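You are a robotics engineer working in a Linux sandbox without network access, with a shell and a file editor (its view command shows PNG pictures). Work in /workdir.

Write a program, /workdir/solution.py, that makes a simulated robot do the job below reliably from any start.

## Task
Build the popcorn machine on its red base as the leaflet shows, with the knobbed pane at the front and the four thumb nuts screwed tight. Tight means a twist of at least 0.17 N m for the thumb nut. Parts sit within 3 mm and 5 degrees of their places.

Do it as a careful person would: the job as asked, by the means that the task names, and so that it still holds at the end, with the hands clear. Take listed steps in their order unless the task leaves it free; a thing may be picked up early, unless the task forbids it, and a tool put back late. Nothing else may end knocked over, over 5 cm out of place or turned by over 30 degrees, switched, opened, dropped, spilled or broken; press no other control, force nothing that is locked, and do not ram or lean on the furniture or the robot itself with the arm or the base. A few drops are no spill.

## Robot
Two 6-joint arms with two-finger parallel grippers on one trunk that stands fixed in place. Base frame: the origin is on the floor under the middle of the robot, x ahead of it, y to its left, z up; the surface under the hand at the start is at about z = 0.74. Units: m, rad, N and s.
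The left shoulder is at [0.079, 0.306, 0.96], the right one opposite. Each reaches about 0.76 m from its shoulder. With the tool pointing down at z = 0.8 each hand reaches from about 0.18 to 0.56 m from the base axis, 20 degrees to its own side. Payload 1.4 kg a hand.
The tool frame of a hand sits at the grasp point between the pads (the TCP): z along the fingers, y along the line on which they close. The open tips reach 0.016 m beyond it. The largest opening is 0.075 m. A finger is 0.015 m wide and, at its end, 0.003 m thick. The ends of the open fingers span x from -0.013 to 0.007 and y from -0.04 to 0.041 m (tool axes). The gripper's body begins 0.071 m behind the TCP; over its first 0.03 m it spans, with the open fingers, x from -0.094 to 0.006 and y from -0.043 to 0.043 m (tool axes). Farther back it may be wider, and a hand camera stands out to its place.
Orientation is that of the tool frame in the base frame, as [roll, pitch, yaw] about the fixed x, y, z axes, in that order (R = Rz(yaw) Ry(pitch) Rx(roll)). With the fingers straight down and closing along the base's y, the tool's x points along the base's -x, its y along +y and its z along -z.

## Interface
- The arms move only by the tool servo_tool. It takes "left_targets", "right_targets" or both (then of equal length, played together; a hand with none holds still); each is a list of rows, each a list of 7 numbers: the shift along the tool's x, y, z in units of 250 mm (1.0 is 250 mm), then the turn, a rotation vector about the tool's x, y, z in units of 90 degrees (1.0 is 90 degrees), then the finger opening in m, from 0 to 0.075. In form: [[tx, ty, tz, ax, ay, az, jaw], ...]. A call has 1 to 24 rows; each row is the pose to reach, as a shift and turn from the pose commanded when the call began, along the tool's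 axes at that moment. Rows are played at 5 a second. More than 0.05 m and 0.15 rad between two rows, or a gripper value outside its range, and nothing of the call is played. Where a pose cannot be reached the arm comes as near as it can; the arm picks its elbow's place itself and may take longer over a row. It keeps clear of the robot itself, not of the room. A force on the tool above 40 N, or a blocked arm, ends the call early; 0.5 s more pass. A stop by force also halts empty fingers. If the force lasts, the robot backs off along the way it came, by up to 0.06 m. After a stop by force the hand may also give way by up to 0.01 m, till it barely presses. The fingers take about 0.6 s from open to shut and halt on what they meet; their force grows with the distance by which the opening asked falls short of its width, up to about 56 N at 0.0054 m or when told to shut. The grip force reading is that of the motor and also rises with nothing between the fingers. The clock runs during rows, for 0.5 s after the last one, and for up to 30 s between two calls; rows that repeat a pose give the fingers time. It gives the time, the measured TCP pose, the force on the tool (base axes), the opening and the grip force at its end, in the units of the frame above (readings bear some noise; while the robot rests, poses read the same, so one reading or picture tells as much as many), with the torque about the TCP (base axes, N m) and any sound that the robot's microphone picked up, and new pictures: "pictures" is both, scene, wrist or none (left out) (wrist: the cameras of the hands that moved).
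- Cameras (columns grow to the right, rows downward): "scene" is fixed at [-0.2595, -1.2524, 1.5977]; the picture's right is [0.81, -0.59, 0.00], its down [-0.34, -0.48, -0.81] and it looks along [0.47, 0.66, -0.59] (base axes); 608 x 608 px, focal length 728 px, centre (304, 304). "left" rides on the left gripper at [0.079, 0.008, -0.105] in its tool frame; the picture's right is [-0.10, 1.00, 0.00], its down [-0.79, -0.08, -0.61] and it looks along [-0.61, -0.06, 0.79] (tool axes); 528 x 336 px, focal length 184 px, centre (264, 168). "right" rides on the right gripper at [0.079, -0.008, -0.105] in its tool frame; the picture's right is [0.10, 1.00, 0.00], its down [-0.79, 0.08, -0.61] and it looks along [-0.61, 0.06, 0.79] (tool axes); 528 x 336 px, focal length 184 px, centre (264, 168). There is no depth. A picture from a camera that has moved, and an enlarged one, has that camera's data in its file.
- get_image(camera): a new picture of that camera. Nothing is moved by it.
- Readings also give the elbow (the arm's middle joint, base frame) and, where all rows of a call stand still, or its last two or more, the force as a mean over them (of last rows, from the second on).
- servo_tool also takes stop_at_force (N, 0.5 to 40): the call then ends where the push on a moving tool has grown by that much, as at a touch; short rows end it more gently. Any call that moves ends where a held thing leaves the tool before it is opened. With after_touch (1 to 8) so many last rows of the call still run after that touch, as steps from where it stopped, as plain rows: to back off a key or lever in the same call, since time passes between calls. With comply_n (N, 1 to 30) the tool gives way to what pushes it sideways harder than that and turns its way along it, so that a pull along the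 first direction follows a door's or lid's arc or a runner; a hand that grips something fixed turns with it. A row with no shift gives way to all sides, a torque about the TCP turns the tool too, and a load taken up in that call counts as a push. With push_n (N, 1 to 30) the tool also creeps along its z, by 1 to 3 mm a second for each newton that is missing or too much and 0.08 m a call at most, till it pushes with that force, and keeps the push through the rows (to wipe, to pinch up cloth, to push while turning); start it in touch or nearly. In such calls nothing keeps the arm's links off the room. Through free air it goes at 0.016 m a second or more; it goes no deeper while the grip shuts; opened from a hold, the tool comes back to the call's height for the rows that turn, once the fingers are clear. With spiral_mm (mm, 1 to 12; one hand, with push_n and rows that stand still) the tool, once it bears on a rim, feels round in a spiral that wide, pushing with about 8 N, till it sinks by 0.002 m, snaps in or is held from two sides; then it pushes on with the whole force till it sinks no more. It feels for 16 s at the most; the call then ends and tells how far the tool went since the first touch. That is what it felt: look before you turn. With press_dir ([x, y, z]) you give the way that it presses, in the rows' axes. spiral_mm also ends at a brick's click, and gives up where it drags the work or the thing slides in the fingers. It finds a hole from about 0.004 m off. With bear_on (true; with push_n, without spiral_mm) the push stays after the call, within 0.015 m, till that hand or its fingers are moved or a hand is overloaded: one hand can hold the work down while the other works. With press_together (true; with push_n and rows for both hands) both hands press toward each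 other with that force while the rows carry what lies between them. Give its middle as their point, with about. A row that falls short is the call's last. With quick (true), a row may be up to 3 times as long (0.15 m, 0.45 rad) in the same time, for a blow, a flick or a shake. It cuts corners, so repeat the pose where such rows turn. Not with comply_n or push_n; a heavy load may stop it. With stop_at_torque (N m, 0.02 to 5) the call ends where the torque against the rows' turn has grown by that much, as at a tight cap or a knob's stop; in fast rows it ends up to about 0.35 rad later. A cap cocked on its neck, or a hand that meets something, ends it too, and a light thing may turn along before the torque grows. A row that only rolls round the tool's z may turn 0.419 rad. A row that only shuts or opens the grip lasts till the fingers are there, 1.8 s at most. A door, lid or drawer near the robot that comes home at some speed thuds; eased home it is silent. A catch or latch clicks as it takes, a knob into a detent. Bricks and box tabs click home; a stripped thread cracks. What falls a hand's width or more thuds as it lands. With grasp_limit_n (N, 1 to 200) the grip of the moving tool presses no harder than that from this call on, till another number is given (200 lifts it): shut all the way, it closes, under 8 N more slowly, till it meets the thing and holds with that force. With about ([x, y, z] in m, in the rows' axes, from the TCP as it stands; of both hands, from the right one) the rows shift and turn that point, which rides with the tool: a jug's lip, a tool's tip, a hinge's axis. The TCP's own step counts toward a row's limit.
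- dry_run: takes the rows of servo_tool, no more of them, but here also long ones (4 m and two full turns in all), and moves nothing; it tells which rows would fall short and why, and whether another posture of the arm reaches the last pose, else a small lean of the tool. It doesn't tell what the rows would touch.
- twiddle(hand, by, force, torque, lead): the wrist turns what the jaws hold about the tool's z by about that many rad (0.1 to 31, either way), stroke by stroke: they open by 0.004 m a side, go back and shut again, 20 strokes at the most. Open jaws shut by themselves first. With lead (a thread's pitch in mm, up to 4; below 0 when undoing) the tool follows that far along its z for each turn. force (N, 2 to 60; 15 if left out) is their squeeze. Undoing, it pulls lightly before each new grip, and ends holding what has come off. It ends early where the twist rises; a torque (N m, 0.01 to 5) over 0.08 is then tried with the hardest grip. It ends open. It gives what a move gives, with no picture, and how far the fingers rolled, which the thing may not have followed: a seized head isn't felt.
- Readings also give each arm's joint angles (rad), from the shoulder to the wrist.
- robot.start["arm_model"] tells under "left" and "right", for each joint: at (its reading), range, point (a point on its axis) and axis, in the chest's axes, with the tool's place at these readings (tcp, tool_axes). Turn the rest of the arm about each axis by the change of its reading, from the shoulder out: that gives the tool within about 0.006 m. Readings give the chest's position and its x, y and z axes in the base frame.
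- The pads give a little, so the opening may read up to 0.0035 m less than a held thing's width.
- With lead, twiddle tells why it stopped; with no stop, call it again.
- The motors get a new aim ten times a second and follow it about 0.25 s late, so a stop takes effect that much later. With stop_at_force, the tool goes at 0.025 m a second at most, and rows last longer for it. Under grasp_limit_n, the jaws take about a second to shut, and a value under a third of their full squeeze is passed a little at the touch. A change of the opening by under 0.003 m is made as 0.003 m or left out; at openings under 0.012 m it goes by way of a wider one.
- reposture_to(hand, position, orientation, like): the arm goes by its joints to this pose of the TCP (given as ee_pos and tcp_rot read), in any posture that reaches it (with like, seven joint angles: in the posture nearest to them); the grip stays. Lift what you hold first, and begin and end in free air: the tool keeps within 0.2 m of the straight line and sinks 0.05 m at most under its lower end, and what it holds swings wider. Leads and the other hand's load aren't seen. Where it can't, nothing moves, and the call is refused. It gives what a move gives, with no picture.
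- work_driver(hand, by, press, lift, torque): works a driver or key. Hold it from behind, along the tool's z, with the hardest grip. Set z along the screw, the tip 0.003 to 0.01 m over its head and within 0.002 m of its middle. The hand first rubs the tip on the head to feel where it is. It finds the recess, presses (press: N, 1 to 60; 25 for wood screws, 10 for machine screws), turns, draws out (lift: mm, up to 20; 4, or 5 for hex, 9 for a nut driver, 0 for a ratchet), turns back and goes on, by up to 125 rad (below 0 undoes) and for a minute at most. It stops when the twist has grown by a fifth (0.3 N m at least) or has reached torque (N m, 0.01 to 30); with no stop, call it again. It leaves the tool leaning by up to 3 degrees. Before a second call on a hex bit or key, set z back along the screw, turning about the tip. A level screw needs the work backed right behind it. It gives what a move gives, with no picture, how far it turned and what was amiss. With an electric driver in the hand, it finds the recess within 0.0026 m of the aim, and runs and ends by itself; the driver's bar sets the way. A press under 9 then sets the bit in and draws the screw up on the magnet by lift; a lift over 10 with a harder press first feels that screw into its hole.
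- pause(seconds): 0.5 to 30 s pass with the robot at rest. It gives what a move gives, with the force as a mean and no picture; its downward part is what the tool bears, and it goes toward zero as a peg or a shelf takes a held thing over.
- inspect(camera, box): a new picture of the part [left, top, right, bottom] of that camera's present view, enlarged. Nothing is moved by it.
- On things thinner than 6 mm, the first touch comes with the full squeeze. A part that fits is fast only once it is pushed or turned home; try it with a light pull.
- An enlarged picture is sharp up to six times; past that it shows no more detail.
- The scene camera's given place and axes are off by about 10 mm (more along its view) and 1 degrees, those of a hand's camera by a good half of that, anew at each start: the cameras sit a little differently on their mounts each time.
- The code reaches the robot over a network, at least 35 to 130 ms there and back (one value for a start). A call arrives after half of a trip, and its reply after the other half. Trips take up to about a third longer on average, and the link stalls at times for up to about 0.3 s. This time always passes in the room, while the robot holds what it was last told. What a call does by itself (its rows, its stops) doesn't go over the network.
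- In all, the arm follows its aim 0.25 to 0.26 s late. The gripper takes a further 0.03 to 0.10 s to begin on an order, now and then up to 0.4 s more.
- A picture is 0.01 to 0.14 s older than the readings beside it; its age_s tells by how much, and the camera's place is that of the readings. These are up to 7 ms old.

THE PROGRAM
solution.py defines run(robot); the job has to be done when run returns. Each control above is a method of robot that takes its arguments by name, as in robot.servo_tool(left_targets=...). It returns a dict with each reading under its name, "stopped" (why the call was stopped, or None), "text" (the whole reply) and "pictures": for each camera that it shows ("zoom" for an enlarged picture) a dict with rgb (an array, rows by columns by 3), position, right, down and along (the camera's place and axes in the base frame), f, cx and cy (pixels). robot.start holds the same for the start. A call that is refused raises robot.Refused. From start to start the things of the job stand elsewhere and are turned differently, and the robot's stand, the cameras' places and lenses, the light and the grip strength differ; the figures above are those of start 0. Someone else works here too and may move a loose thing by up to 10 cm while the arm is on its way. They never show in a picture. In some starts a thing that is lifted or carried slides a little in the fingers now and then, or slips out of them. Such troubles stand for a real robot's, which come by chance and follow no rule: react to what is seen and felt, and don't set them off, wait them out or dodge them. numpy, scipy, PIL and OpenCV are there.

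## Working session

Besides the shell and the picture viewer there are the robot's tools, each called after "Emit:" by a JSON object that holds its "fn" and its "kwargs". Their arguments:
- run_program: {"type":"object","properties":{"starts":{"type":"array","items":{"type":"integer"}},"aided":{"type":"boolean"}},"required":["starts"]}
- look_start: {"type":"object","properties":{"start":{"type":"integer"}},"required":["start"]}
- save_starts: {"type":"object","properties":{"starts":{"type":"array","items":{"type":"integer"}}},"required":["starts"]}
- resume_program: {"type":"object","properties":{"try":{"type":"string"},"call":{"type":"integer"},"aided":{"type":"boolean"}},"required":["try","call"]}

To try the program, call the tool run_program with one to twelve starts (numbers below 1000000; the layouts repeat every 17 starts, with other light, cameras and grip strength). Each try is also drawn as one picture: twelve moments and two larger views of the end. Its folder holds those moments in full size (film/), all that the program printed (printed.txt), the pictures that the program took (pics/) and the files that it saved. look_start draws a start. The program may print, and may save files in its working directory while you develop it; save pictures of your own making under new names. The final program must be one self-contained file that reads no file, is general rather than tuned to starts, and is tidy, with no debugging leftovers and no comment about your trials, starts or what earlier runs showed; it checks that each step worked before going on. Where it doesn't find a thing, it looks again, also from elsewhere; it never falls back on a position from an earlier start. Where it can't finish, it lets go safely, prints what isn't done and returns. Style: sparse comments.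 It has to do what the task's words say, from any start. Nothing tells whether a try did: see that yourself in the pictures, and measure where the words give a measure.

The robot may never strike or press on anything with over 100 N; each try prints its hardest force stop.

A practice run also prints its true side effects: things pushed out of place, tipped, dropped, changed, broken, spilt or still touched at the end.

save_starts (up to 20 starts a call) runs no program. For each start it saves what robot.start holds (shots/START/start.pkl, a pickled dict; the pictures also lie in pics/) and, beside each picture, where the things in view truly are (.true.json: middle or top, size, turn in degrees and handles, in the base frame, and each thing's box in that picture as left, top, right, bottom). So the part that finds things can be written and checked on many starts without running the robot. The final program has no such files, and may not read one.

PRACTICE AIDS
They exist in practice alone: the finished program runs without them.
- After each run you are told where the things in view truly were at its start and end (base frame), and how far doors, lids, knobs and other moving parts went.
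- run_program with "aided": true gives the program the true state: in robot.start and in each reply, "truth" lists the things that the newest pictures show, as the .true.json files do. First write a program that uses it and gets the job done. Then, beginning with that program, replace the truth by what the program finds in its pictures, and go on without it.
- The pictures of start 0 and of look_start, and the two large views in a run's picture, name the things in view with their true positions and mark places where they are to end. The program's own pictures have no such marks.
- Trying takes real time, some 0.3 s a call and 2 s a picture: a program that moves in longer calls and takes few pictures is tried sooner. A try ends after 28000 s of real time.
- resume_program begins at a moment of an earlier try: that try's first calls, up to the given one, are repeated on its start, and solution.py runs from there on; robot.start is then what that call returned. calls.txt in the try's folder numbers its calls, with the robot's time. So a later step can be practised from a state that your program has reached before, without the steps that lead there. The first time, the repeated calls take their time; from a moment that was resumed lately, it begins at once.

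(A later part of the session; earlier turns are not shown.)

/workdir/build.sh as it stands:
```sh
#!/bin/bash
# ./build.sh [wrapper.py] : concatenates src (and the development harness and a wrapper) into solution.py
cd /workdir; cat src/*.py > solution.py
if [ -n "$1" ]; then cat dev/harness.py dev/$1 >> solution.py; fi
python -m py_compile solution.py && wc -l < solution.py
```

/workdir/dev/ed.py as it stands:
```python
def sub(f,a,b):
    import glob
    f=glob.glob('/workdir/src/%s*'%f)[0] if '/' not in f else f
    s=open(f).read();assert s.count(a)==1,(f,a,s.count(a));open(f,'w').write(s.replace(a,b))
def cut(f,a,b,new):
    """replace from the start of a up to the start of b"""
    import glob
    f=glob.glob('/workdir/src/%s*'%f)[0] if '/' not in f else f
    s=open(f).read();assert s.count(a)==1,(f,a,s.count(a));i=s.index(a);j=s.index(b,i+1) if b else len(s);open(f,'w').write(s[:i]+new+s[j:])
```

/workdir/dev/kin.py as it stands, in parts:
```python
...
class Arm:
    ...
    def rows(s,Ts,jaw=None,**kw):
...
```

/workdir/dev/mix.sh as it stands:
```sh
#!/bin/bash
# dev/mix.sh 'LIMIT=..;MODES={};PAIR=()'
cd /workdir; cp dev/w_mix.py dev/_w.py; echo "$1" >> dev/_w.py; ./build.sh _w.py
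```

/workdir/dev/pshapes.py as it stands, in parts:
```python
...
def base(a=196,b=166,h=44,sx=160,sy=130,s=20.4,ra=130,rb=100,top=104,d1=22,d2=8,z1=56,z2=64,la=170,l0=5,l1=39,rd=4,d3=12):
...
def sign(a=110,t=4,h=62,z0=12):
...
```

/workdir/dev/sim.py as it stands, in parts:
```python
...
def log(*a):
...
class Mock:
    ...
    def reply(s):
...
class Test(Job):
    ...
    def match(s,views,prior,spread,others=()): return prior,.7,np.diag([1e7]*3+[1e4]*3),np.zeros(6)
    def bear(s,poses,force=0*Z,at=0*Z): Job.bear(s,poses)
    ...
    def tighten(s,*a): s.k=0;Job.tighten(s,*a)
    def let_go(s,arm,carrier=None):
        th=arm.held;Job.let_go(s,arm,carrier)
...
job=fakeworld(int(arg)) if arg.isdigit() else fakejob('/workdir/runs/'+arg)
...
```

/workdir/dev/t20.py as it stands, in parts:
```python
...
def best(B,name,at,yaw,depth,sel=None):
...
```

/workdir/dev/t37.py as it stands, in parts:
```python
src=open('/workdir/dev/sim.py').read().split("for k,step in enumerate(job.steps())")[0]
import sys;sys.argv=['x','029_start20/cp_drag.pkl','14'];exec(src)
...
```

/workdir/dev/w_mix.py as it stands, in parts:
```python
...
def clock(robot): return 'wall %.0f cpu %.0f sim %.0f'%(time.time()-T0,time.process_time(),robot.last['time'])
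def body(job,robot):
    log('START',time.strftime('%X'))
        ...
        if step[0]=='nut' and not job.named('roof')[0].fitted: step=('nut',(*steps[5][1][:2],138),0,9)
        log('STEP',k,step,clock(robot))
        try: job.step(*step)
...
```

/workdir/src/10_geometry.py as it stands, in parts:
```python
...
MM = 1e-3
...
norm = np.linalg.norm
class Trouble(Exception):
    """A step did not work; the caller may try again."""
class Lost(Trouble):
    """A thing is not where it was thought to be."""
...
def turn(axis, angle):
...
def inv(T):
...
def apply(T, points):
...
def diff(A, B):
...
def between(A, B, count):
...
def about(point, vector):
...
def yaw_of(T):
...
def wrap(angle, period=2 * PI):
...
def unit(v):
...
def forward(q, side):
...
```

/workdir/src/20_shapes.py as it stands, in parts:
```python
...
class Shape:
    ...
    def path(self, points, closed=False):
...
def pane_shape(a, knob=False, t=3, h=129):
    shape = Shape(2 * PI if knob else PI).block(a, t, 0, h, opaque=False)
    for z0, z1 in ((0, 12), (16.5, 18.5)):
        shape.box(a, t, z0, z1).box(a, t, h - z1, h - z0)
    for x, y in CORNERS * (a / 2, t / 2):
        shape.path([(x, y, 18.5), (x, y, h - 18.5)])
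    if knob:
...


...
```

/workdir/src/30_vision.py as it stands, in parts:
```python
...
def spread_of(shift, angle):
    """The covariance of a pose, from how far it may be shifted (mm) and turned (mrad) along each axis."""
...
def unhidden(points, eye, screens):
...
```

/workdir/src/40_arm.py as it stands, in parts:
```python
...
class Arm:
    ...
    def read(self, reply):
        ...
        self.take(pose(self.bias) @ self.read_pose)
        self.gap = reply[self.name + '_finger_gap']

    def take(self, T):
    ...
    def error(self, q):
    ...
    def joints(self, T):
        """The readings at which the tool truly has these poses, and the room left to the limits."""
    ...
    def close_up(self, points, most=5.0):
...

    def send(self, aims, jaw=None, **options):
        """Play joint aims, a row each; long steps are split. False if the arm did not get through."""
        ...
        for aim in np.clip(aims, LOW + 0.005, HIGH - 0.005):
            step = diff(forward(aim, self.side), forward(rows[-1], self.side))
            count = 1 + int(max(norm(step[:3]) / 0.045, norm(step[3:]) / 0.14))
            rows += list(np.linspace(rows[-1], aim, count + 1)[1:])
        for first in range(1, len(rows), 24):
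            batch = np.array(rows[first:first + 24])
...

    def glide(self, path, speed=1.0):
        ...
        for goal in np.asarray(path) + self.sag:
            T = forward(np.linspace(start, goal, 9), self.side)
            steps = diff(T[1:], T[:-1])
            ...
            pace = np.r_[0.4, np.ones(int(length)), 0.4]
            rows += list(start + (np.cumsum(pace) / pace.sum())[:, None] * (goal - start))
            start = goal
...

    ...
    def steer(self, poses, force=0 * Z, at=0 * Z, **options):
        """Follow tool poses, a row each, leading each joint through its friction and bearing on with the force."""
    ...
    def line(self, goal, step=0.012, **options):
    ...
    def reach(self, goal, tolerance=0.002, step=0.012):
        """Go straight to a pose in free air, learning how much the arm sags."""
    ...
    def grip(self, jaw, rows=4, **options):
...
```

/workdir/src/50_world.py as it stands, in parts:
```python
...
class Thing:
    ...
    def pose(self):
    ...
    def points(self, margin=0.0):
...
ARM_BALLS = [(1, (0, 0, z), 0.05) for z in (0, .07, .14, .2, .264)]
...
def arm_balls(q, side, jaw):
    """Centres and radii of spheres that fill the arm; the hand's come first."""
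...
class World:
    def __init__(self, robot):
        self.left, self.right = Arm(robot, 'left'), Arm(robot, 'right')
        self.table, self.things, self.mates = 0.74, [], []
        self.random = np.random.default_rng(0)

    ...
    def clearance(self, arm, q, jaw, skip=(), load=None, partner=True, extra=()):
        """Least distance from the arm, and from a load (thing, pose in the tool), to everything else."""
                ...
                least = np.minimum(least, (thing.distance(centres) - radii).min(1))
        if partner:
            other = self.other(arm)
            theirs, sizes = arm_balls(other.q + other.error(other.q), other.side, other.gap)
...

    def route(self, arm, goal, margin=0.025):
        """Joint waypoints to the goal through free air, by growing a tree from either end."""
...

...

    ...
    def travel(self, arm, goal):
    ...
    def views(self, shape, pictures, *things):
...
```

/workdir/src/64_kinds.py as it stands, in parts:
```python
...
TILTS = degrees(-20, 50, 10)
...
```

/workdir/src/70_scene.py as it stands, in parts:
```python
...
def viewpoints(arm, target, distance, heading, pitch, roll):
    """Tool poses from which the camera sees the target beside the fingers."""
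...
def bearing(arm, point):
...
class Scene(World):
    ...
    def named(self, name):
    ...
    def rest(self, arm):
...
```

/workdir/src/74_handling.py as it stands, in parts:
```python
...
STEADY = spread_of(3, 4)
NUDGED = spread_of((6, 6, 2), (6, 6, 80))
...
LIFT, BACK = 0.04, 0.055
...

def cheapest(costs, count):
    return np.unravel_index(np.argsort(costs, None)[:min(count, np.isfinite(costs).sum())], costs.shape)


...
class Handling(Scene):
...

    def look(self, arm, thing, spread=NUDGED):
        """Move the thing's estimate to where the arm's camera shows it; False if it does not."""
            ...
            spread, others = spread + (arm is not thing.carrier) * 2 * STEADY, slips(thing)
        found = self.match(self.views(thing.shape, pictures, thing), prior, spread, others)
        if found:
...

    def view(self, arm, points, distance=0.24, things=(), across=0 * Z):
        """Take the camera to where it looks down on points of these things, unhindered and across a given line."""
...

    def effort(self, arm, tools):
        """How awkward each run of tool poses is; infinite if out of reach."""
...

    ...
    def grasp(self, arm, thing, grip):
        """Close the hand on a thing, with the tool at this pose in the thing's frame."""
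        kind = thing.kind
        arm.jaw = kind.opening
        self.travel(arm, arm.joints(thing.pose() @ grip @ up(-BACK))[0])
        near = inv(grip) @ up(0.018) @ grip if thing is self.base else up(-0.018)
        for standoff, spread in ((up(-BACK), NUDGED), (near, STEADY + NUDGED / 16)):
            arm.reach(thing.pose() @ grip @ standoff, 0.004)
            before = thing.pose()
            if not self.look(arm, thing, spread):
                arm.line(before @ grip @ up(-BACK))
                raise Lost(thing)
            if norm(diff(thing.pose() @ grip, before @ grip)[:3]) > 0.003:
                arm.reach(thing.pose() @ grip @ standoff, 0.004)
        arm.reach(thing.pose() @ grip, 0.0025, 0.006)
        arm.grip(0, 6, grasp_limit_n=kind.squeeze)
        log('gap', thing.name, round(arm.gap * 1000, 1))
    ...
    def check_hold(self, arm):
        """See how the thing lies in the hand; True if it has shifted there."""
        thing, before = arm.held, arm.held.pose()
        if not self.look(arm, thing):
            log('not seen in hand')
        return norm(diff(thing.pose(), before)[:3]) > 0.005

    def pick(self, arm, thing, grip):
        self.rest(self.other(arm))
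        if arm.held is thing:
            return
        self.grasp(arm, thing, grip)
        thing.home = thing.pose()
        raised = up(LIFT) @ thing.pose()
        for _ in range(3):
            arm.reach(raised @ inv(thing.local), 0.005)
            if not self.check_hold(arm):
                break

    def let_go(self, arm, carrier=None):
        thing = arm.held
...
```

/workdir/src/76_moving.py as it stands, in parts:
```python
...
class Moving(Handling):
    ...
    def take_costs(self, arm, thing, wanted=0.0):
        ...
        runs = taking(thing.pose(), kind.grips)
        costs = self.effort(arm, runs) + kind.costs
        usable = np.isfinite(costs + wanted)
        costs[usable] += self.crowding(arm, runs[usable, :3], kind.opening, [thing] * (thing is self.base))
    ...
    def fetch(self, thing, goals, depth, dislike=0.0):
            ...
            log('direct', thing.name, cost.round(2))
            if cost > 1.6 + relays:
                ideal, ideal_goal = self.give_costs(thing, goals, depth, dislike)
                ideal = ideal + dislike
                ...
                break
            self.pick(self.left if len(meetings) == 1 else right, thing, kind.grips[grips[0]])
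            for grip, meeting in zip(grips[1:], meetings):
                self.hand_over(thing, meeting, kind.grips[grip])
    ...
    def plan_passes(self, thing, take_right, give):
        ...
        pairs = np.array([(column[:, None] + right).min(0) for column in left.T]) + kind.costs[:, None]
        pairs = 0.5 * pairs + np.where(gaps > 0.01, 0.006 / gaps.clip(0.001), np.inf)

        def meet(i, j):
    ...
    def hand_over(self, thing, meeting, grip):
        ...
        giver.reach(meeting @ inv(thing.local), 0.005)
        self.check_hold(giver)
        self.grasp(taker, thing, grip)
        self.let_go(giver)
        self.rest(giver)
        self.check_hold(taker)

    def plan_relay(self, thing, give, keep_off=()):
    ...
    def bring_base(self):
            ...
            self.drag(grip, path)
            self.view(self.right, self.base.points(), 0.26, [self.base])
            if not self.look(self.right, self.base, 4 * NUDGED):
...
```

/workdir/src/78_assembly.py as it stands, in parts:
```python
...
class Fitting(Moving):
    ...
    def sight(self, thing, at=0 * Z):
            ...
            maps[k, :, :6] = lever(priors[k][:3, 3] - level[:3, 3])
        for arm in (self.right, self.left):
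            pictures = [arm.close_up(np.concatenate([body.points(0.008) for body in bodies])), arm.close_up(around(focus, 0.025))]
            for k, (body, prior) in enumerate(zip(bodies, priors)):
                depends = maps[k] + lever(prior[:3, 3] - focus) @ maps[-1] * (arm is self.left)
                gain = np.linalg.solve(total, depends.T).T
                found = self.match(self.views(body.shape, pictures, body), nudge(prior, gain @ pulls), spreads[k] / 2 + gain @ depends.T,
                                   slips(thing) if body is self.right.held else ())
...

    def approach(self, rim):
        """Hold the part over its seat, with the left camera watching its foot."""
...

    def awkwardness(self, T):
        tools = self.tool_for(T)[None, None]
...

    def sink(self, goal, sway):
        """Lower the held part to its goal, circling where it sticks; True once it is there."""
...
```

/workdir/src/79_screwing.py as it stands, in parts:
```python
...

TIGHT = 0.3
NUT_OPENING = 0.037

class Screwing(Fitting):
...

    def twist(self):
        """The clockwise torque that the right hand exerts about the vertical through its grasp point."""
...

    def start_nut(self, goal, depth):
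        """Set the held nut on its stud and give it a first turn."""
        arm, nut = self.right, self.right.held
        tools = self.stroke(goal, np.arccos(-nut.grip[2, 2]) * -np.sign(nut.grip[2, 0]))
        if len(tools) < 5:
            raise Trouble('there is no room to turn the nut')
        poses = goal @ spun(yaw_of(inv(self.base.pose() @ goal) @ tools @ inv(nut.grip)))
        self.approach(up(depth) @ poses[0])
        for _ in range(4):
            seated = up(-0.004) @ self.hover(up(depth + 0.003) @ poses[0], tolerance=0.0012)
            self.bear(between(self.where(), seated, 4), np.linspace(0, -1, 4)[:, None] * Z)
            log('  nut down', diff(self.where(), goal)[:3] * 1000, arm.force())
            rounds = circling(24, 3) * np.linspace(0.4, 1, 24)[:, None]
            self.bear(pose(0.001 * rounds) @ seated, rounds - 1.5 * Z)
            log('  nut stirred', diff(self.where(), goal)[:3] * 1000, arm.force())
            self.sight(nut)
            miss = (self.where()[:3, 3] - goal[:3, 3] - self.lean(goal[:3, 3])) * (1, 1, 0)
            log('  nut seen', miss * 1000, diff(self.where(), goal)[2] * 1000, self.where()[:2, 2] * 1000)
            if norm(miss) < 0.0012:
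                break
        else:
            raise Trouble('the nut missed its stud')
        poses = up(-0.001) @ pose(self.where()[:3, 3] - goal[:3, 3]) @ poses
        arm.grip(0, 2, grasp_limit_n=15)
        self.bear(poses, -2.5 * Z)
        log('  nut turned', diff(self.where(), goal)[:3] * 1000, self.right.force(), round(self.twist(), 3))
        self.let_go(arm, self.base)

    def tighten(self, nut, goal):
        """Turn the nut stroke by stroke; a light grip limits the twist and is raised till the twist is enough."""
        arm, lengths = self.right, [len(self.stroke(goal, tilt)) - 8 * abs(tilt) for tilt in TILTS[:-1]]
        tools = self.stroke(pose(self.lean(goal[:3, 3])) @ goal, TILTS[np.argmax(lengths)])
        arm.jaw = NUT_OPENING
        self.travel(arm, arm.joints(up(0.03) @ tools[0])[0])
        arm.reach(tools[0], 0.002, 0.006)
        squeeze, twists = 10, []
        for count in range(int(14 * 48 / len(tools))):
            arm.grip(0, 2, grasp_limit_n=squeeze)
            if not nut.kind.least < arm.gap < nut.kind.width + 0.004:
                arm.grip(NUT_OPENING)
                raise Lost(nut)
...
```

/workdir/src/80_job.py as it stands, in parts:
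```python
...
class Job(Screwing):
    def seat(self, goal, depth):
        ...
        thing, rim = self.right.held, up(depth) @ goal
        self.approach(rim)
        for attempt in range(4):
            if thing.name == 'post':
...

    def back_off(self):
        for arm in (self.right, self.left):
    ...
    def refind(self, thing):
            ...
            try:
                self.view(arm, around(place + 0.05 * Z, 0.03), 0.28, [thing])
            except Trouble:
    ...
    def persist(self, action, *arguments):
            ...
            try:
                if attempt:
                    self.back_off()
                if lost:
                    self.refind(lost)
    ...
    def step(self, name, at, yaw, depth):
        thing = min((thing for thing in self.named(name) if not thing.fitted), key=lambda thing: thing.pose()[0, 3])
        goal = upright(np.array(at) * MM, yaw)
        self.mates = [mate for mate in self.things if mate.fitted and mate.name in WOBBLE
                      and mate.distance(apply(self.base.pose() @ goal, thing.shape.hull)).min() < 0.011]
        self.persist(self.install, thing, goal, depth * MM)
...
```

```bash
cd /workdir && cat > tmp/e1.py <<'E'
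import sys;sys.path.insert(0,'dev')
from ed import *
sub('20_','((0, 12), (16.5, 18.5))','((0, 12), (16, 18.2))')
sub('20_','shape.path([(x, y, 18.5), (x, y, h - 18.5)])','shape.path([(x, y, 18.2), (x, y, h - 18.2)])')
# arm
sub('40_',"        self.gap = reply[self.name + '_finger_gap']\n","        self.gap, self.torque = reply[self.name + '_finger_gap'], reply[self.name + '_ft_torque']\n")
sub('40_','''    def send(self, aims, jaw=None, **options):''','''    def rows_between(self, first, last):
        T = forward(np.linspace(first, last, 7), self.side)
        steps = diff(T[1:], T[:-1])
        return 6 * max(norm(steps[:, :3], axis=1).max() / 0.047, norm(steps[:, 3:], axis=1).max() / 0.142)

    def send(self, aims, jaw=None, **options):''')
cut('40_',"            step = diff(forward(aim, self.side)","        for first in range(1, len(rows), 24)","            rows += list(np.linspace(rows[-1], aim, 2 + int(self.rows_between(rows[-1], aim)))[1:])\n")
cut('40_',"            T = forward(np.linspace(start, goal, 9), self.side)","            rows += list(start + (np.cumsum","            pace = np.r_[0.4, np.ones(int(1.09 * self.rows_between(start, goal) / speed)), 0.4]\n")
# world
cut('50_',"        if partner:\n","    def route(",'''        return np.minimum(least, self.apart(arm, centres, radii + 0.018 * own, self.other(arm).q) - 0.005) if partner else least

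    def apart(self, arm, centres, radii, q):
        """How far sets of spheres are from the other arm at these joint angles."""
        other, least = self.other(arm), np.full(len(centres), 0.15)
        theirs, sizes = arm_balls(q + other.error(q), other.side, other.gap)
        sizes[-len(ARM_BALLS):] += 0.018
        near = norm(centres[:, ::4, None] - theirs[::4], axis=-1).min((1, 2)) < 0.3
        least[near] = (norm(centres[near, :, None] - theirs, axis=-1) - radii[:, None] - sizes).min((1, 2), initial=1)
        return least

''')
sub('50_',"        self.table, self.things, self.mates = 0.74, [], []\n","        self.table, self.things, self.mates, self.doubt = 0.74, [], [], 0.0\n")
# handling
sub('74_','''def cheapest(''','''def edge_on(thing, eyes):
    """How much too flat an angle these eyes have on a plate, to make it out."""
    ways = unit(apply(inv(thing.pose()), eyes) - thing.shape.hull.mean(0))
    return (0.55 - abs(ways[..., 1])).clip(0) * bool(thing.kind.passable)


def cheapest(''')
cut('74_',"    def look(self, arm, thing, spread=NUDGED):","        found = self.match(self.views(thing.shape, pictures, thing)",'''    def blind(self, arm, thing):
        return edge_on(thing, (arm.pose() @ arm.mount)[:3, 3]) > 0.33

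    def look(self, arm, thing, spread=NUDGED):
        """Move the thing's estimate to where the arm's camera shows it; False if it does not."""
        if self.blind(arm, thing):
            return False
        pictures, prior, others = [arm.close_up(thing.points(0.015))], thing.pose(), ()
        if isinstance(thing.carrier, Arm):
            prior, spread = in_hand(thing)
            spread, others = spread + (arm is not thing.carrier) * 2 * STEADY, slips(thing)
''')
cut('74_',"    def view(self, arm, points","    def effort(",'''    def view(self, arm, thing, points, distance=0.24, across=0 * Z, ahead=()):
        """Take the camera to where it looks down on points of a thing, across a given line and out of the other arm's way."""
        draw, target, screens = self.random.uniform, points.mean(0), self.screens(arm, thing)
        pitch, far = draw(-0.4, 1.0, 3000), draw(0.95, 2.0, 3000) ** 2
        T = viewpoints(arm, target, far * distance, bearing(arm, target) + draw(-1.2, 1.2, 3000), pitch, draw(-0.8, 0.8, 3000))
        q, eyes = arm.joints(T)[0], (T @ arm.mount)[:, :3, 3]
        costs = 0.5 * (self.effort(arm, T[:, None]) + pitch) + 0.2 * norm(q - arm.q, axis=1) + 1.5 * far
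        costs += 2 * (unit(eyes - target) @ across) ** 2 + 6 * edge_on(thing, eyes + thing.points().mean(0) - target)
        (ranked,), best = cheapest(costs, 3000), []
        while len(ranked) and len(best) < 60:
            some, ranked = ranked[:100], ranked[100:]
            balls = arm_balls(q[some] + arm.error(q[some]), arm.side, arm.jaw)
            room = np.min([self.apart(arm, *balls, theirs) for theirs in (self.other(arm).q, *ahead)], 0)
            best += list(some[(self.clearance(arm, q[some], arm.jaw) > 0.035) & (room > 0.055)])
        if not best:
            raise Trouble('no view for the %s arm' % arm.name)
        hidden = np.array([1 - unhidden(points, eye, screens).mean() for eye in eyes[best]])
        k = np.argmin(costs[best] + 3 * hidden + draw(0, self.doubt, len(best)))
        log('view', arm.name, *(round(float(v[k]), 2) for v in (far[best] * distance, pitch[best], hidden, edge_on(thing, eyes[best]))))
        self.travel(arm, q[best[k]])

''')
cut('74_',"        kind = thing.kind\n        arm.jaw = kind.opening","            before = thing.pose()\n            if not self.look",'''        kind = thing.kind
        arm.jaw = kind.opening
        near = inv(grip) @ up(0.018) @ grip if thing is self.base else up(-0.018)
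        stages = (up(-BACK), NUDGED), (near, STEADY + NUDGED / 16)
        if kind.passable:
            self.view(arm, thing, thing.points()[::6], 0.2)
            if not self.look(arm, thing, NUDGED + spread_of(0, 15)):
                raise Lost(thing)
        self.travel(arm, arm.joints(thing.pose() @ grip @ up(-BACK))[0])
        for standoff, spread in stages:
            arm.reach(thing.pose() @ grip @ standoff, 0.004)
            if kind.passable:
                continue
''')
cut('74_',"        thing, before = arm.held, arm.held.pose()\n","    def let_go(",'''        thing, before = arm.held, arm.held.pose()
        if not self.look(arm, thing) and not thing.kind.passable:
            log('not seen in hand')
        return norm(diff(thing.pose(), before)[:3]) > 0.005

    def pick(self, arm, thing, grip, lift=LIFT):
        self.rest(self.other(arm))
        if arm.held is thing:
            return
        self.grasp(arm, thing, grip)
        thing.home = thing.pose()
        raised = up(lift) @ thing.pose()
        for _ in range(3):
            arm.reach(raised @ inv(thing.local), 0.005)
            if not self.check_hold(arm):
                break

''')
# moving
sub('76_',"        costs = self.effort(arm, runs) + kind.costs\n        usable","        costs = self.effort(arm, runs) + kind.costs + self.random.uniform(0, self.doubt, len(runs))\n        usable")
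sub('76_',"            if cost > 1.6 + relays:\n","            if cost > 1.6 + relays + self.doubt + 9 * (thing.carrier is self.base):\n")
sub('76_',"            self.pick(self.left if len(meetings) == 1 else right, thing, kind.grips[grips[0]])\n","            lift = depth + 0.02 if thing.carrier is self.base else LIFT\n            self.pick(self.left if len(meetings) == 1 else right, thing, kind.grips[grips[0]], lift)\n")
sub('76_',"        pairs = 0.5 * pairs + np.where(gaps > 0.01, 0.006 / gaps.clip(0.001), np.inf)\n","        pairs = 0.5 * pairs + np.where(gaps > 0.01, (0.006 + 0.02 * self.doubt) / gaps.clip(0.001), np.inf)\n")
sub('76_',"        self.check_hold(giver)\n        self.grasp(taker, thing, grip)\n        self.let_go(giver)\n        self.rest(giver)\n        self.check_hold(taker)\n","        self.grasp(taker, thing, grip)\n        self.let_go(giver)\n        self.rest(giver)\n")
sub('76_',"self.view(self.right, self.base.points(), 0.26, [self.base])","self.view(self.right, self.base, self.base.points(), 0.26)")
# assembly
sub('78_',"            for k, (body, prior) in enumerate(zip(bodies, priors)):\n","            for k, (body, prior) in enumerate(zip(bodies, priors)):\n                if self.blind(arm, body):\n                    continue\n")
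cut('78_',"    def approach(self, rim):","    def awkwardness(",'''    def approach(self, rim, depth):
        """Hold the part over its seat, with the left camera watching its foot."""
        arm, thing = self.right, self.right.held
        self.rest(self.left)
        height = next((h for h in (0.055, 0.04) if thing.kind.passable and np.isfinite(self.awkwardness(up(h) @ rim))), 0.025)
        self.travel(arm, arm.joints(self.tool_for(up(height) @ rim))[0])
        watched = apply(self.base.pose() @ up(0.003) @ rim, thing.shape.hull[thing.shape.hull[:, 2] < 0.006])
        tools = self.tool_for(up(np.array([0, -depth / 2, -depth])) @ rim)
        self.view(self.left, thing, watched, 0.2, unit(watched.mean(0) - (arm.pose() @ arm.mount)[:3, 3]),
                  arm.joints(np.r_[tools, tools[2:] @ up(-0.035)])[0])
        if thing.kind.passable:
            self.sight(thing)
        self.check_hold(arm)
        self.hover(up(0.015) @ rim, tolerance=0.005)

''')
cut('78_',"    def sink(self, goal, sway):",None,'''    def land(self, T):
        self.bear(between(self.where(), up(-0.002) @ T, 4), np.linspace(0, -1, 4)[:, None] * Z)

    def stir(self, T, radius):
        """Circle the held part about T, bearing lightly on what it rests on; gives how far it has dropped below T."""
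        height = np.clip(self.where()[2, 3] - T[2, 3], -0.01, 0)
        rounds = circling(24, 3) * np.linspace(0.4, 1, 24)[:, None]
        self.bear(pose(radius * rounds) @ up(height - 0.002) @ T, rounds - 1.5 * Z)
        log('  stirred', diff(self.where(), T) * 1000)
        return T[2, 3] - self.where()[2, 3]

    def sink(self, goal, sway):
        """Lower the held part to its goal, circling where it sticks; True once it is there."""
        for strength in (0.3, 0.6, 1, 1):
            height = self.where()[2, 3] - goal[2, 3]
            steps = np.r_[np.linspace(height, 0, 3 + int(max(height, 0) / 0.008))[1:], np.zeros(8)]
            rounds = circling(len(steps), len(steps) / 6)
            self.bear(up(steps) @ goal @ spun(0.02 * strength * rounds[:, 0]), rounds * sway * strength - (2 + 2 * strength) * Z)
            log('  sunk', diff(self.where(), goal) * 1000)
            if strength > 0.3 and self.where()[2, 3] - goal[2, 3] < (0.0038 if self.mates else 0.002):
                return True
        return False
''')
# screwing
cut('79_',"    def twist(self):",None,'''    def start_nut(self, goal, depth):
        """Set the held nut on its stud and give it a first turn."""
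        arm, nut = self.right, self.right.held
        tools = self.stroke(goal, np.arccos(-nut.grip[2, 2]) * -np.sign(nut.grip[2, 0]))
        if len(tools) < 5:
            raise Trouble('there is no room to turn the nut')
        poses = goal @ spun(yaw_of(inv(self.base.pose() @ goal) @ tools @ inv(nut.grip)))
        self.approach(up(depth) @ poses[0], depth)
        for radius in (0.001, 0.0015, 0.002, 0.002):
            rim = up(-0.004) @ self.hover(up(depth + 0.003) @ poses[0], tolerance=0.0015)
            self.land(rim)
            self.stir(rim, radius)
            self.sight(nut)
            miss = self.where()[:3, 3] - goal[:3, 3] - self.lean(goal[:3, 3])
            log('  nut seen', miss * 1000, self.where()[:2, 2] * 1000)
            if norm(miss[:2]) + max(miss[2] - depth + 0.0027, 0) < 0.0018:
                break
        else:
            raise Trouble('the nut missed its stud')
        poses = up(-0.001) @ pose(self.where()[:3, 3] - goal[:3, 3]) @ poses
        self.rest(self.left)
        arm.grip(0, 2, grasp_limit_n=15)
        self.bear(poses, -2.5 * Z)
        log('  nut turned', diff(self.where(), goal)[:3] * 1000, arm.torque)
        self.let_go(arm, self.base)

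    def pinch(self, nut, squeeze):
        self.right.grip(0, 2, grasp_limit_n=squeeze)
        if not nut.kind.least < self.right.gap < nut.kind.width + 0.004:
            self.right.grip(NUT_OPENING)
            raise Lost(nut)

    def wring(self, tools):
        """Turn on in small steps, feeling the twist; True once it is enough."""
        arm, angle, enough = self.right, 0.0, 0
        for count in range(50):
            arm.steer([about(tools[0, :3, 3], -angle * Z) @ tools[0]] * 2, -Z)
            twist = arm.torque[2] - WRIST_FRICTION
            log('   wring', round(angle * 1000), round(-diff(arm.pose(), tools[0])[5] * 1000), arm.torque, diff(arm.pose(), tools[0])[:3] * 1000, round(arm.gap * 1000, 1))
            enough = (enough + 1) * (twist > TIGHT)
            if enough == 2 or (count > 11 and twist < 0.05) or angle > 0.13 * (len(tools) - 1):
                break
            angle += np.clip((TIGHT - twist) / 7 + 0.008, 0, 0.035)
        return enough == 2

    def tighten(self, nut, goal):
        """Run the nut down with a light grip till it binds, then wring it with a hard one."""
        arm, lengths = self.right, [len(self.stroke(goal, tilt)) - 8 * abs(tilt) for tilt in TILTS[:-1]]
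        tools = self.stroke(pose(self.lean(goal[:3, 3])) @ goal, TILTS[np.argmax(lengths)])
        self.rest(self.left)
        arm.jaw = NUT_OPENING
        self.travel(arm, arm.joints(up(0.03) @ tools[0])[0])
        arm.reach(tools[0], 0.002, 0.006)
        binds = tight = False
        for count in range(int(12 * 48 / len(tools))):
            self.pinch(nut, 200 if binds else 14)
            if binds:
                tight, binds = self.wring(tools), False
            else:
                binds = not arm.steer(tools[1:], -1.5 * Z, stop_at_torque=0.1) or arm.torque[2] > WRIST_FRICTION + 0.1
                log('  stroke', count, len(tools), arm.torque, round(arm.gap * 1000, 1), diff(arm.pose(), tools[-1]) * 1000)
            arm.send([arm.q + arm.sag] * 3, NUT_OPENING)
            if tight:
                break
            arm.steer(tools[norm(diff(tools, arm.pose())[:, 3:], axis=1).argmin()::-1])
        arm.line(up(0.03) @ arm.pose())
        nut.local = pose(self.lean(goal[:3, 3])) @ goal
        if not tight:
            raise Trouble('the nut did not come tight')
''')
sub('79_',"TIGHT = 0.3\n","TIGHT = 0.28\nWRIST_FRICTION = 0.11\n")
# job
cut('80_',"        self.approach(rim)\n","    def back_off(",'''        self.approach(rim, depth)
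        for attempt in range(4):
            if thing.name == 'post':
                started = self.tuck(rim, attempt)
            elif thing.kind.passable:
                started = self.slot(rim, thing.shape.hull[:, 0].max(), min(0.008, depth / 3), (-1) ** attempt, 0.8 * (thing.name == 'sign'))
            else:
                started, over = True, up(-0.004) @ self.hover(up(0.004) @ rim)
                if self.mates:
                    self.land(over)
                    started = any(self.stir(over, radius * MM) > 0.008 for radius in (1, 2, 3, 4, 3))
            if started and self.sink(pose(self.lean(goal[:3, 3]) * (thing.name != 'roof')) @ goal, 1 if thing.kind.level > 0.06 else 4):
                return
            self.bear(between(self.where(), up(0.008) @ rim, 4 + int(depth / 0.01)))
        raise Trouble('the %s did not go in' % thing.name)

    def misfit(self, thing, goal):
        """How far a part on the base is from its goal; under 1 will do."""
        middle = thing.shape.hull[:, 2].max() / 2 * Z
        shift = (apply(thing.local, middle) - apply(goal, middle) - self.lean(apply(goal, middle))) @ goal[:3, :3]
        askew = wrap(yaw_of(inv(goal) @ thing.local), thing.shape.period) if thing.shape.period and thing.name != 'stirrer' else 0
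        play = (7, 4.5) if thing.kind.passable else 2.7 if thing.name == 'lid' else 4.5
        return max(norm(shift[:2] / play) / MM, shift[2] / (0.003 if self.mates or thing.name == 'post' else 0.002), -shift[2] / 0.005,
                   norm(thing.local[:2, 2]) / 0.09, abs(askew) / (0.2 if thing.name == 'post' else 0.07))

    def sits(self, thing, goal):
        """Whether a part has come to rest at its goal; before saying no, both cameras look again from new places."""
        for again in (False, True):
            for arm in (self.right, self.left) * again:
                self.rest(self.left)
                self.view(arm, thing, thing.points()[::6], 0.2)
            try:
                self.sight(thing)
            except Lost:
                if again:
                    raise
                continue
            log('PLACED', thing.name, diff(thing.local, goal) * 1000, round(self.misfit(thing, goal), 2))
            if self.misfit(thing, goal) < 1:
                return True
        return False

    def install(self, thing, goal, depth):
        placed = thing.carrier is self.base and norm((thing.local - goal)[:2, 3]) < 0.006
        if thing.name == 'nut':
            if not placed:
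                self.fetch(thing, turned(goal, 0), depth, self.stroke_costs(goal))
                self.start_nut(goal, depth)
            self.tighten(thing, goal)
        elif not placed or self.misfit(thing, goal) > 1:
            goal = self.fetch(thing, turned(goal, thing.shape.period), depth)
            self.seat(goal, depth)
            self.let_go(self.right, self.base)
        if not self.sits(thing, goal):
            raise Trouble('the %s does not sit right' % thing.name)
        thing.fitted, thing.goal = True, goal
        thing.local = pose((thing.local - goal)[:3, 3] * (1, 1, 0) * (thing.name == 'roof')) @ goal
        self.rest(self.left)

''')
sub('80_',"        for arm in (self.right, self.left):\n            for _ in range(6 if arm.held else 2):\n","        for arm in sorted((self.left, self.right), key=lambda arm: bool(arm.held)):\n            for _ in range(6 if arm.held else 2):\n")
sub('80_',"self.view(arm, around(place + 0.05 * Z, 0.03), 0.28, [thing])","self.view(arm, thing, around(place + 0.05 * Z, 0.03), 0.28)")
sub('80_',"            try:\n                if attempt:\n","            self.doubt = min(0.2 * attempt, 0.8)\n            try:\n                if attempt:\n")
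sub('80_',"        thing = min((thing for thing in self.named(name) if not thing.fitted), key=lambda thing: thing.pose()[0, 3])\n","""        thing = min((thing for thing in self.named(name) if not thing.fitted),
                    key=lambda thing: (name == 'nut' and min(self.take_costs(self.right, thing).min(), self.take_costs(self.left, thing).min() + 1),
                                       thing.pose()[0, 3]))
""")
E
python tmp/e1.py && ./build.sh && cat dev/sim.py | head -70
```

```text
2215
# smoke test on a kinematic mock: python dev/sim.py CHECKPOINT [first step]
exec(open('/workdir/dev/fake.py').read())
import traceback,os
np.set_printoptions(precision=1)
V=[int(os.environ.get("V",0))]
def log(*a):
    if V[0] or str(a[0]).split()[0] in('TROUBLE','pass','relay','direct','strokes','drag') and a[0]!='drag': print('   ',*a,flush=True)
def seen(*a): pass
def shot(*a): pass
def probe(*a): pass
def where_from(job):
    tb=traceback.extract_tb(sys.exc_info()[2]);return '>'.join(f.name for f in tb)+':%d'%tb[-1].lineno
class Spy: n=0
class Mock:
    class Refused(Exception): pass
    def __init__(s,job):
        s.job=job;s.start=job.left.robot.start;s.t=0;s.pics=0;s.calls=0;s.last={'right_ft_torque':0,'right_grip_force':0}
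        s.q={a.name:a.q.copy() for a in(job.left,job.right)};s.cmd={a.name:forward(a.aim,a.side) for a in(job.left,job.right)};s.gap={a.name:a.gap for a in(job.left,job.right)}
        for a in(job.left,job.right): a.robot=s;a.bias=0*a.bias
    def reply(s):
        s.calls+=1;out={'stopped':None}
        for n,side in(('left',1),('right',-1)):
            T=forward(s.q[n],side);out.update({n+'_ee_pos':T[:3,3],n+'_tcp_rot':Rotation.from_matrix(T[:3,:3]).as_euler('xyz'),n+'_finger_gap':s.gap[n]})
        return out
    def servo_tool(s,left_targets=None,right_targets=None,**o):
        n='left' if left_targets else 'right';arm=getattr(s.job,n);rows=np.array(left_targets or right_targets);assert len(rows)<=24
        prev=np.eye(4)
        for r in rows:
            D=pose(r[:3]*.25,matrix(r[3:6]*PI/2));d=diff(D,prev);prev=D
            if norm(d[:3])>.05*(3 if o.get('quick') else 1) or norm(d[3:])>.15*(3 if o.get('quick') else 1): raise s.Refused('step')
            T=s.cmd[n]@D;a=inverse(T,arm.side)[0];s.q[n]=s.q[n].clip(a-DEADBAND,a+DEADBAND)
        s.cmd[n]=T;s.t+=len(rows)*.2+.6
        if rows[-1,6]>0: s.gap[n]=rows[-1,6]
        elif not arm.held: s.gap[n]=min((t for t in s.job.things if t.kind),key=lambda t:t.distance(apply(arm.pose(),[(0,0,.012)]))[0]).kind.width
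        return s.reply()
    def reposture_to(s,hand,position,orientation,like):
        s.cmd[hand]=pose(position,Rotation.from_euler('xyz',orientation).as_matrix());return s.reply()
    def get_image(s,camera,key=None):
        s.pics+=1;arm=getattr(s.job,camera);T=forward(s.q[camera],arm.side)@arm.given_mount
        return {'pictures':{key or camera:dict(s.start['pictures'][camera],position=T[:3,3],right=T[:3,0],down=T[:3,1],along=T[:3,2])}}
    def inspect(s,camera,box): return s.get_image(camera,'zoom')
class Test(Job):
    k=0
    def match(s,views,prior,spread,others=()): return prior,.7,np.diag([1e7]*3+[1e4]*3),np.zeros(6)
    def bear(s,poses,force=0*Z,at=0*Z): Job.bear(s,poses)
    def drag(s,grip,path): s.base.put(path[-1])
    def misfit(s,*a): Job.misfit(s,*a);return 0
    def twist(s): Job.twist(s);s.k+=1;return .4*(s.k%8>4)
    def tighten(s,*a): s.k=0;Job.tighten(s,*a)
    def let_go(s,arm,carrier=None):
        th=arm.held;Job.let_go(s,arm,carrier)
    def install(s,thing,goal,depth):
        Job.install(s,thing,goal,depth);thing.local=thing.goal
arg=sys.argv[1]
job=fakeworld(int(arg)) if arg.isdigit() else fakejob('/workdir/runs/'+arg)
job.__class__=Test;m=Mock(job);job.mates=[]
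for t in job.things:
    t.goal=t.home=t.local;t.dropped=False
done=sum(t.fitted for t in job.things);first=int(sys.argv[2]) if len(sys.argv)>2 else 0
for k,step in enumerate(job.steps()):
    if k<done: continue
    if k<first:
        t=min((t for t in job.named(step[0]) if not t.fitted),key=lambda t:t.pose()[0,3]);t.carrier=job.base;t.local=t.goal=upright(np.array(step[1])*MM,step[2]);t.fitted=True;continue
    t0,s0,p0,c0=time.time(),m.t,m.pics,m.calls
    try: job.step(*step)
    except Trouble as e: print('FAILED',e);break
    print(k,step[0],'cpu %.0f sim %.0f pics %d calls %d'%(time.time()-t0,m.t-s0,m.pics-p0,m.calls-c0),flush=True)
job.withdraw()
```

```bash
cd /workdir && python - <<'E'
import sys;sys.path.insert(0,'dev')
from ed import *
f='/workdir/dev/sim.py'
sub(f,"n+'_finger_gap':s.gap[n]})","n+'_finger_gap':s.gap[n],n+'_ft_torque':[0,0,getattr(s,'tz',0)]})")
sub(f,"    def twist(s): Job.twist(s);s.k+=1;return .4*(s.k%8>4)\n    def tighten(s,*a): s.k=0;Job.tighten(s,*a)\n","    def pinch(s,*a): s.k+=1;s.right.robot.tz=.5*(s.k>3);Job.pinch(s,*a)\n    def tighten(s,*a): s.k=0;Job.tighten(s,*a)\n    def stir(s,T,r): Job.stir(s,T,r);return .01\n")
sub(f,"job.mates=[]","job.mates=[];job.doubt=0")
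E
(timeout 570 python dev/sim.py 029_start20/cp_drag.pkl 8 2>&1 | cut -c1-200 | tail -60)
```

```text
    direct post inf
    relay post left 1.16 [ 223.6 -144.5  737.7] [  0.   0. 130.] [-0.  -0.5 -0.9]
    direct post 0.7
8 post cpu 9 sim 92 pics 20 calls 37
    direct narrow pane 1.69
    pass 2.37 [(29, array([330. ,  70. , 903.2]), array([-47.,   0., 119.]), array([ 0.9,  0. , -0.5]), array([ 15.7,   0. , 119. ]), array([-0.8,  0. , -0.6]))]
9 narrow pane cpu 10 sim 73 pics 21 calls 41
    direct narrow pane inf
    pass 2.33 [(29, array([330. ,  70. , 903.2]), array([-47.,   0., 119.]), array([ 0.9,  0. , -0.5]), array([ 15.7,   0. , 119. ]), array([-0.8,  0. , -0.6]))]
10 narrow pane cpu 4 sim 106 pics 22 calls 55
    direct wide pane 1.58
11 wide pane cpu 2 sim 71 pics 21 calls 40
    direct knobbed pane 1.59
12 knobbed pane cpu 3 sim 68 pics 21 calls 40
    direct roof 1.68
    relay roof right 2.33 [ 406.7 -699.4  737.7] [  0. -10.  27.] [-0.3  0.  -0.9]
13 roof cpu 3 sim 52 pics 16 calls 19
    strokes [ 3  2  0  0 19 21 21  2]
    direct nut 1.1
14 nut cpu 4 sim 108 pics 20 calls 43
    strokes [ 5  7 14 24 24 24 23 12]
    direct nut 0.95
15 nut cpu 5 sim 117 pics 20 calls 42
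    strokes [ 6  7 24 24 24 24 23 13]
    direct nut 1.4
16 nut cpu 4 sim 113 pics 20 calls 42
    strokes [10 24 24 24 24 24 23 21]
    direct nut 1.14
17 nut cpu 3 sim 111 pics 20 calls 41
    direct cup 0.74
18 cup cpu 3 sim 48 pics 16 calls 19
    direct sign inf
    pass 2.3 [(24, array([ 330. ,   70. , 1006.7]), array([-43.,   0.,  56.]), array([ 0.6,  0. , -0.8]), array([28.7,  0. , 56. ]), array([-0.9,  0. , -0.5]))]
19 sign cpu 5 sim 94 pics 22 calls 51
```

```bash
cd /workdir && sed -i "s|        log('STEP',k,step,clock(robot))|        log('STEP',k,step,clock(robot));globals().update(SETS.get((START,k),{}))|" dev/w_mix.py && sed -i 's/^def body(job,robot):/SETS={}\ndef body(job,robot):/' dev/w_mix.py && dev/mix.sh 'LIMIT=62;PAIR=();NP=[5,6,7,8,13,14,15,16,17,18];MODES={17:NP,18:NP,19:range(5,20),20:range(5,20),21:range(5,20),22:range(5,20)};SETS={(17,15):dict(TIGHT=.5),(17,16):dict(TIGHT=.8),(17,17):dict(TIGHT=1.3)}'
```

```text
2318
```

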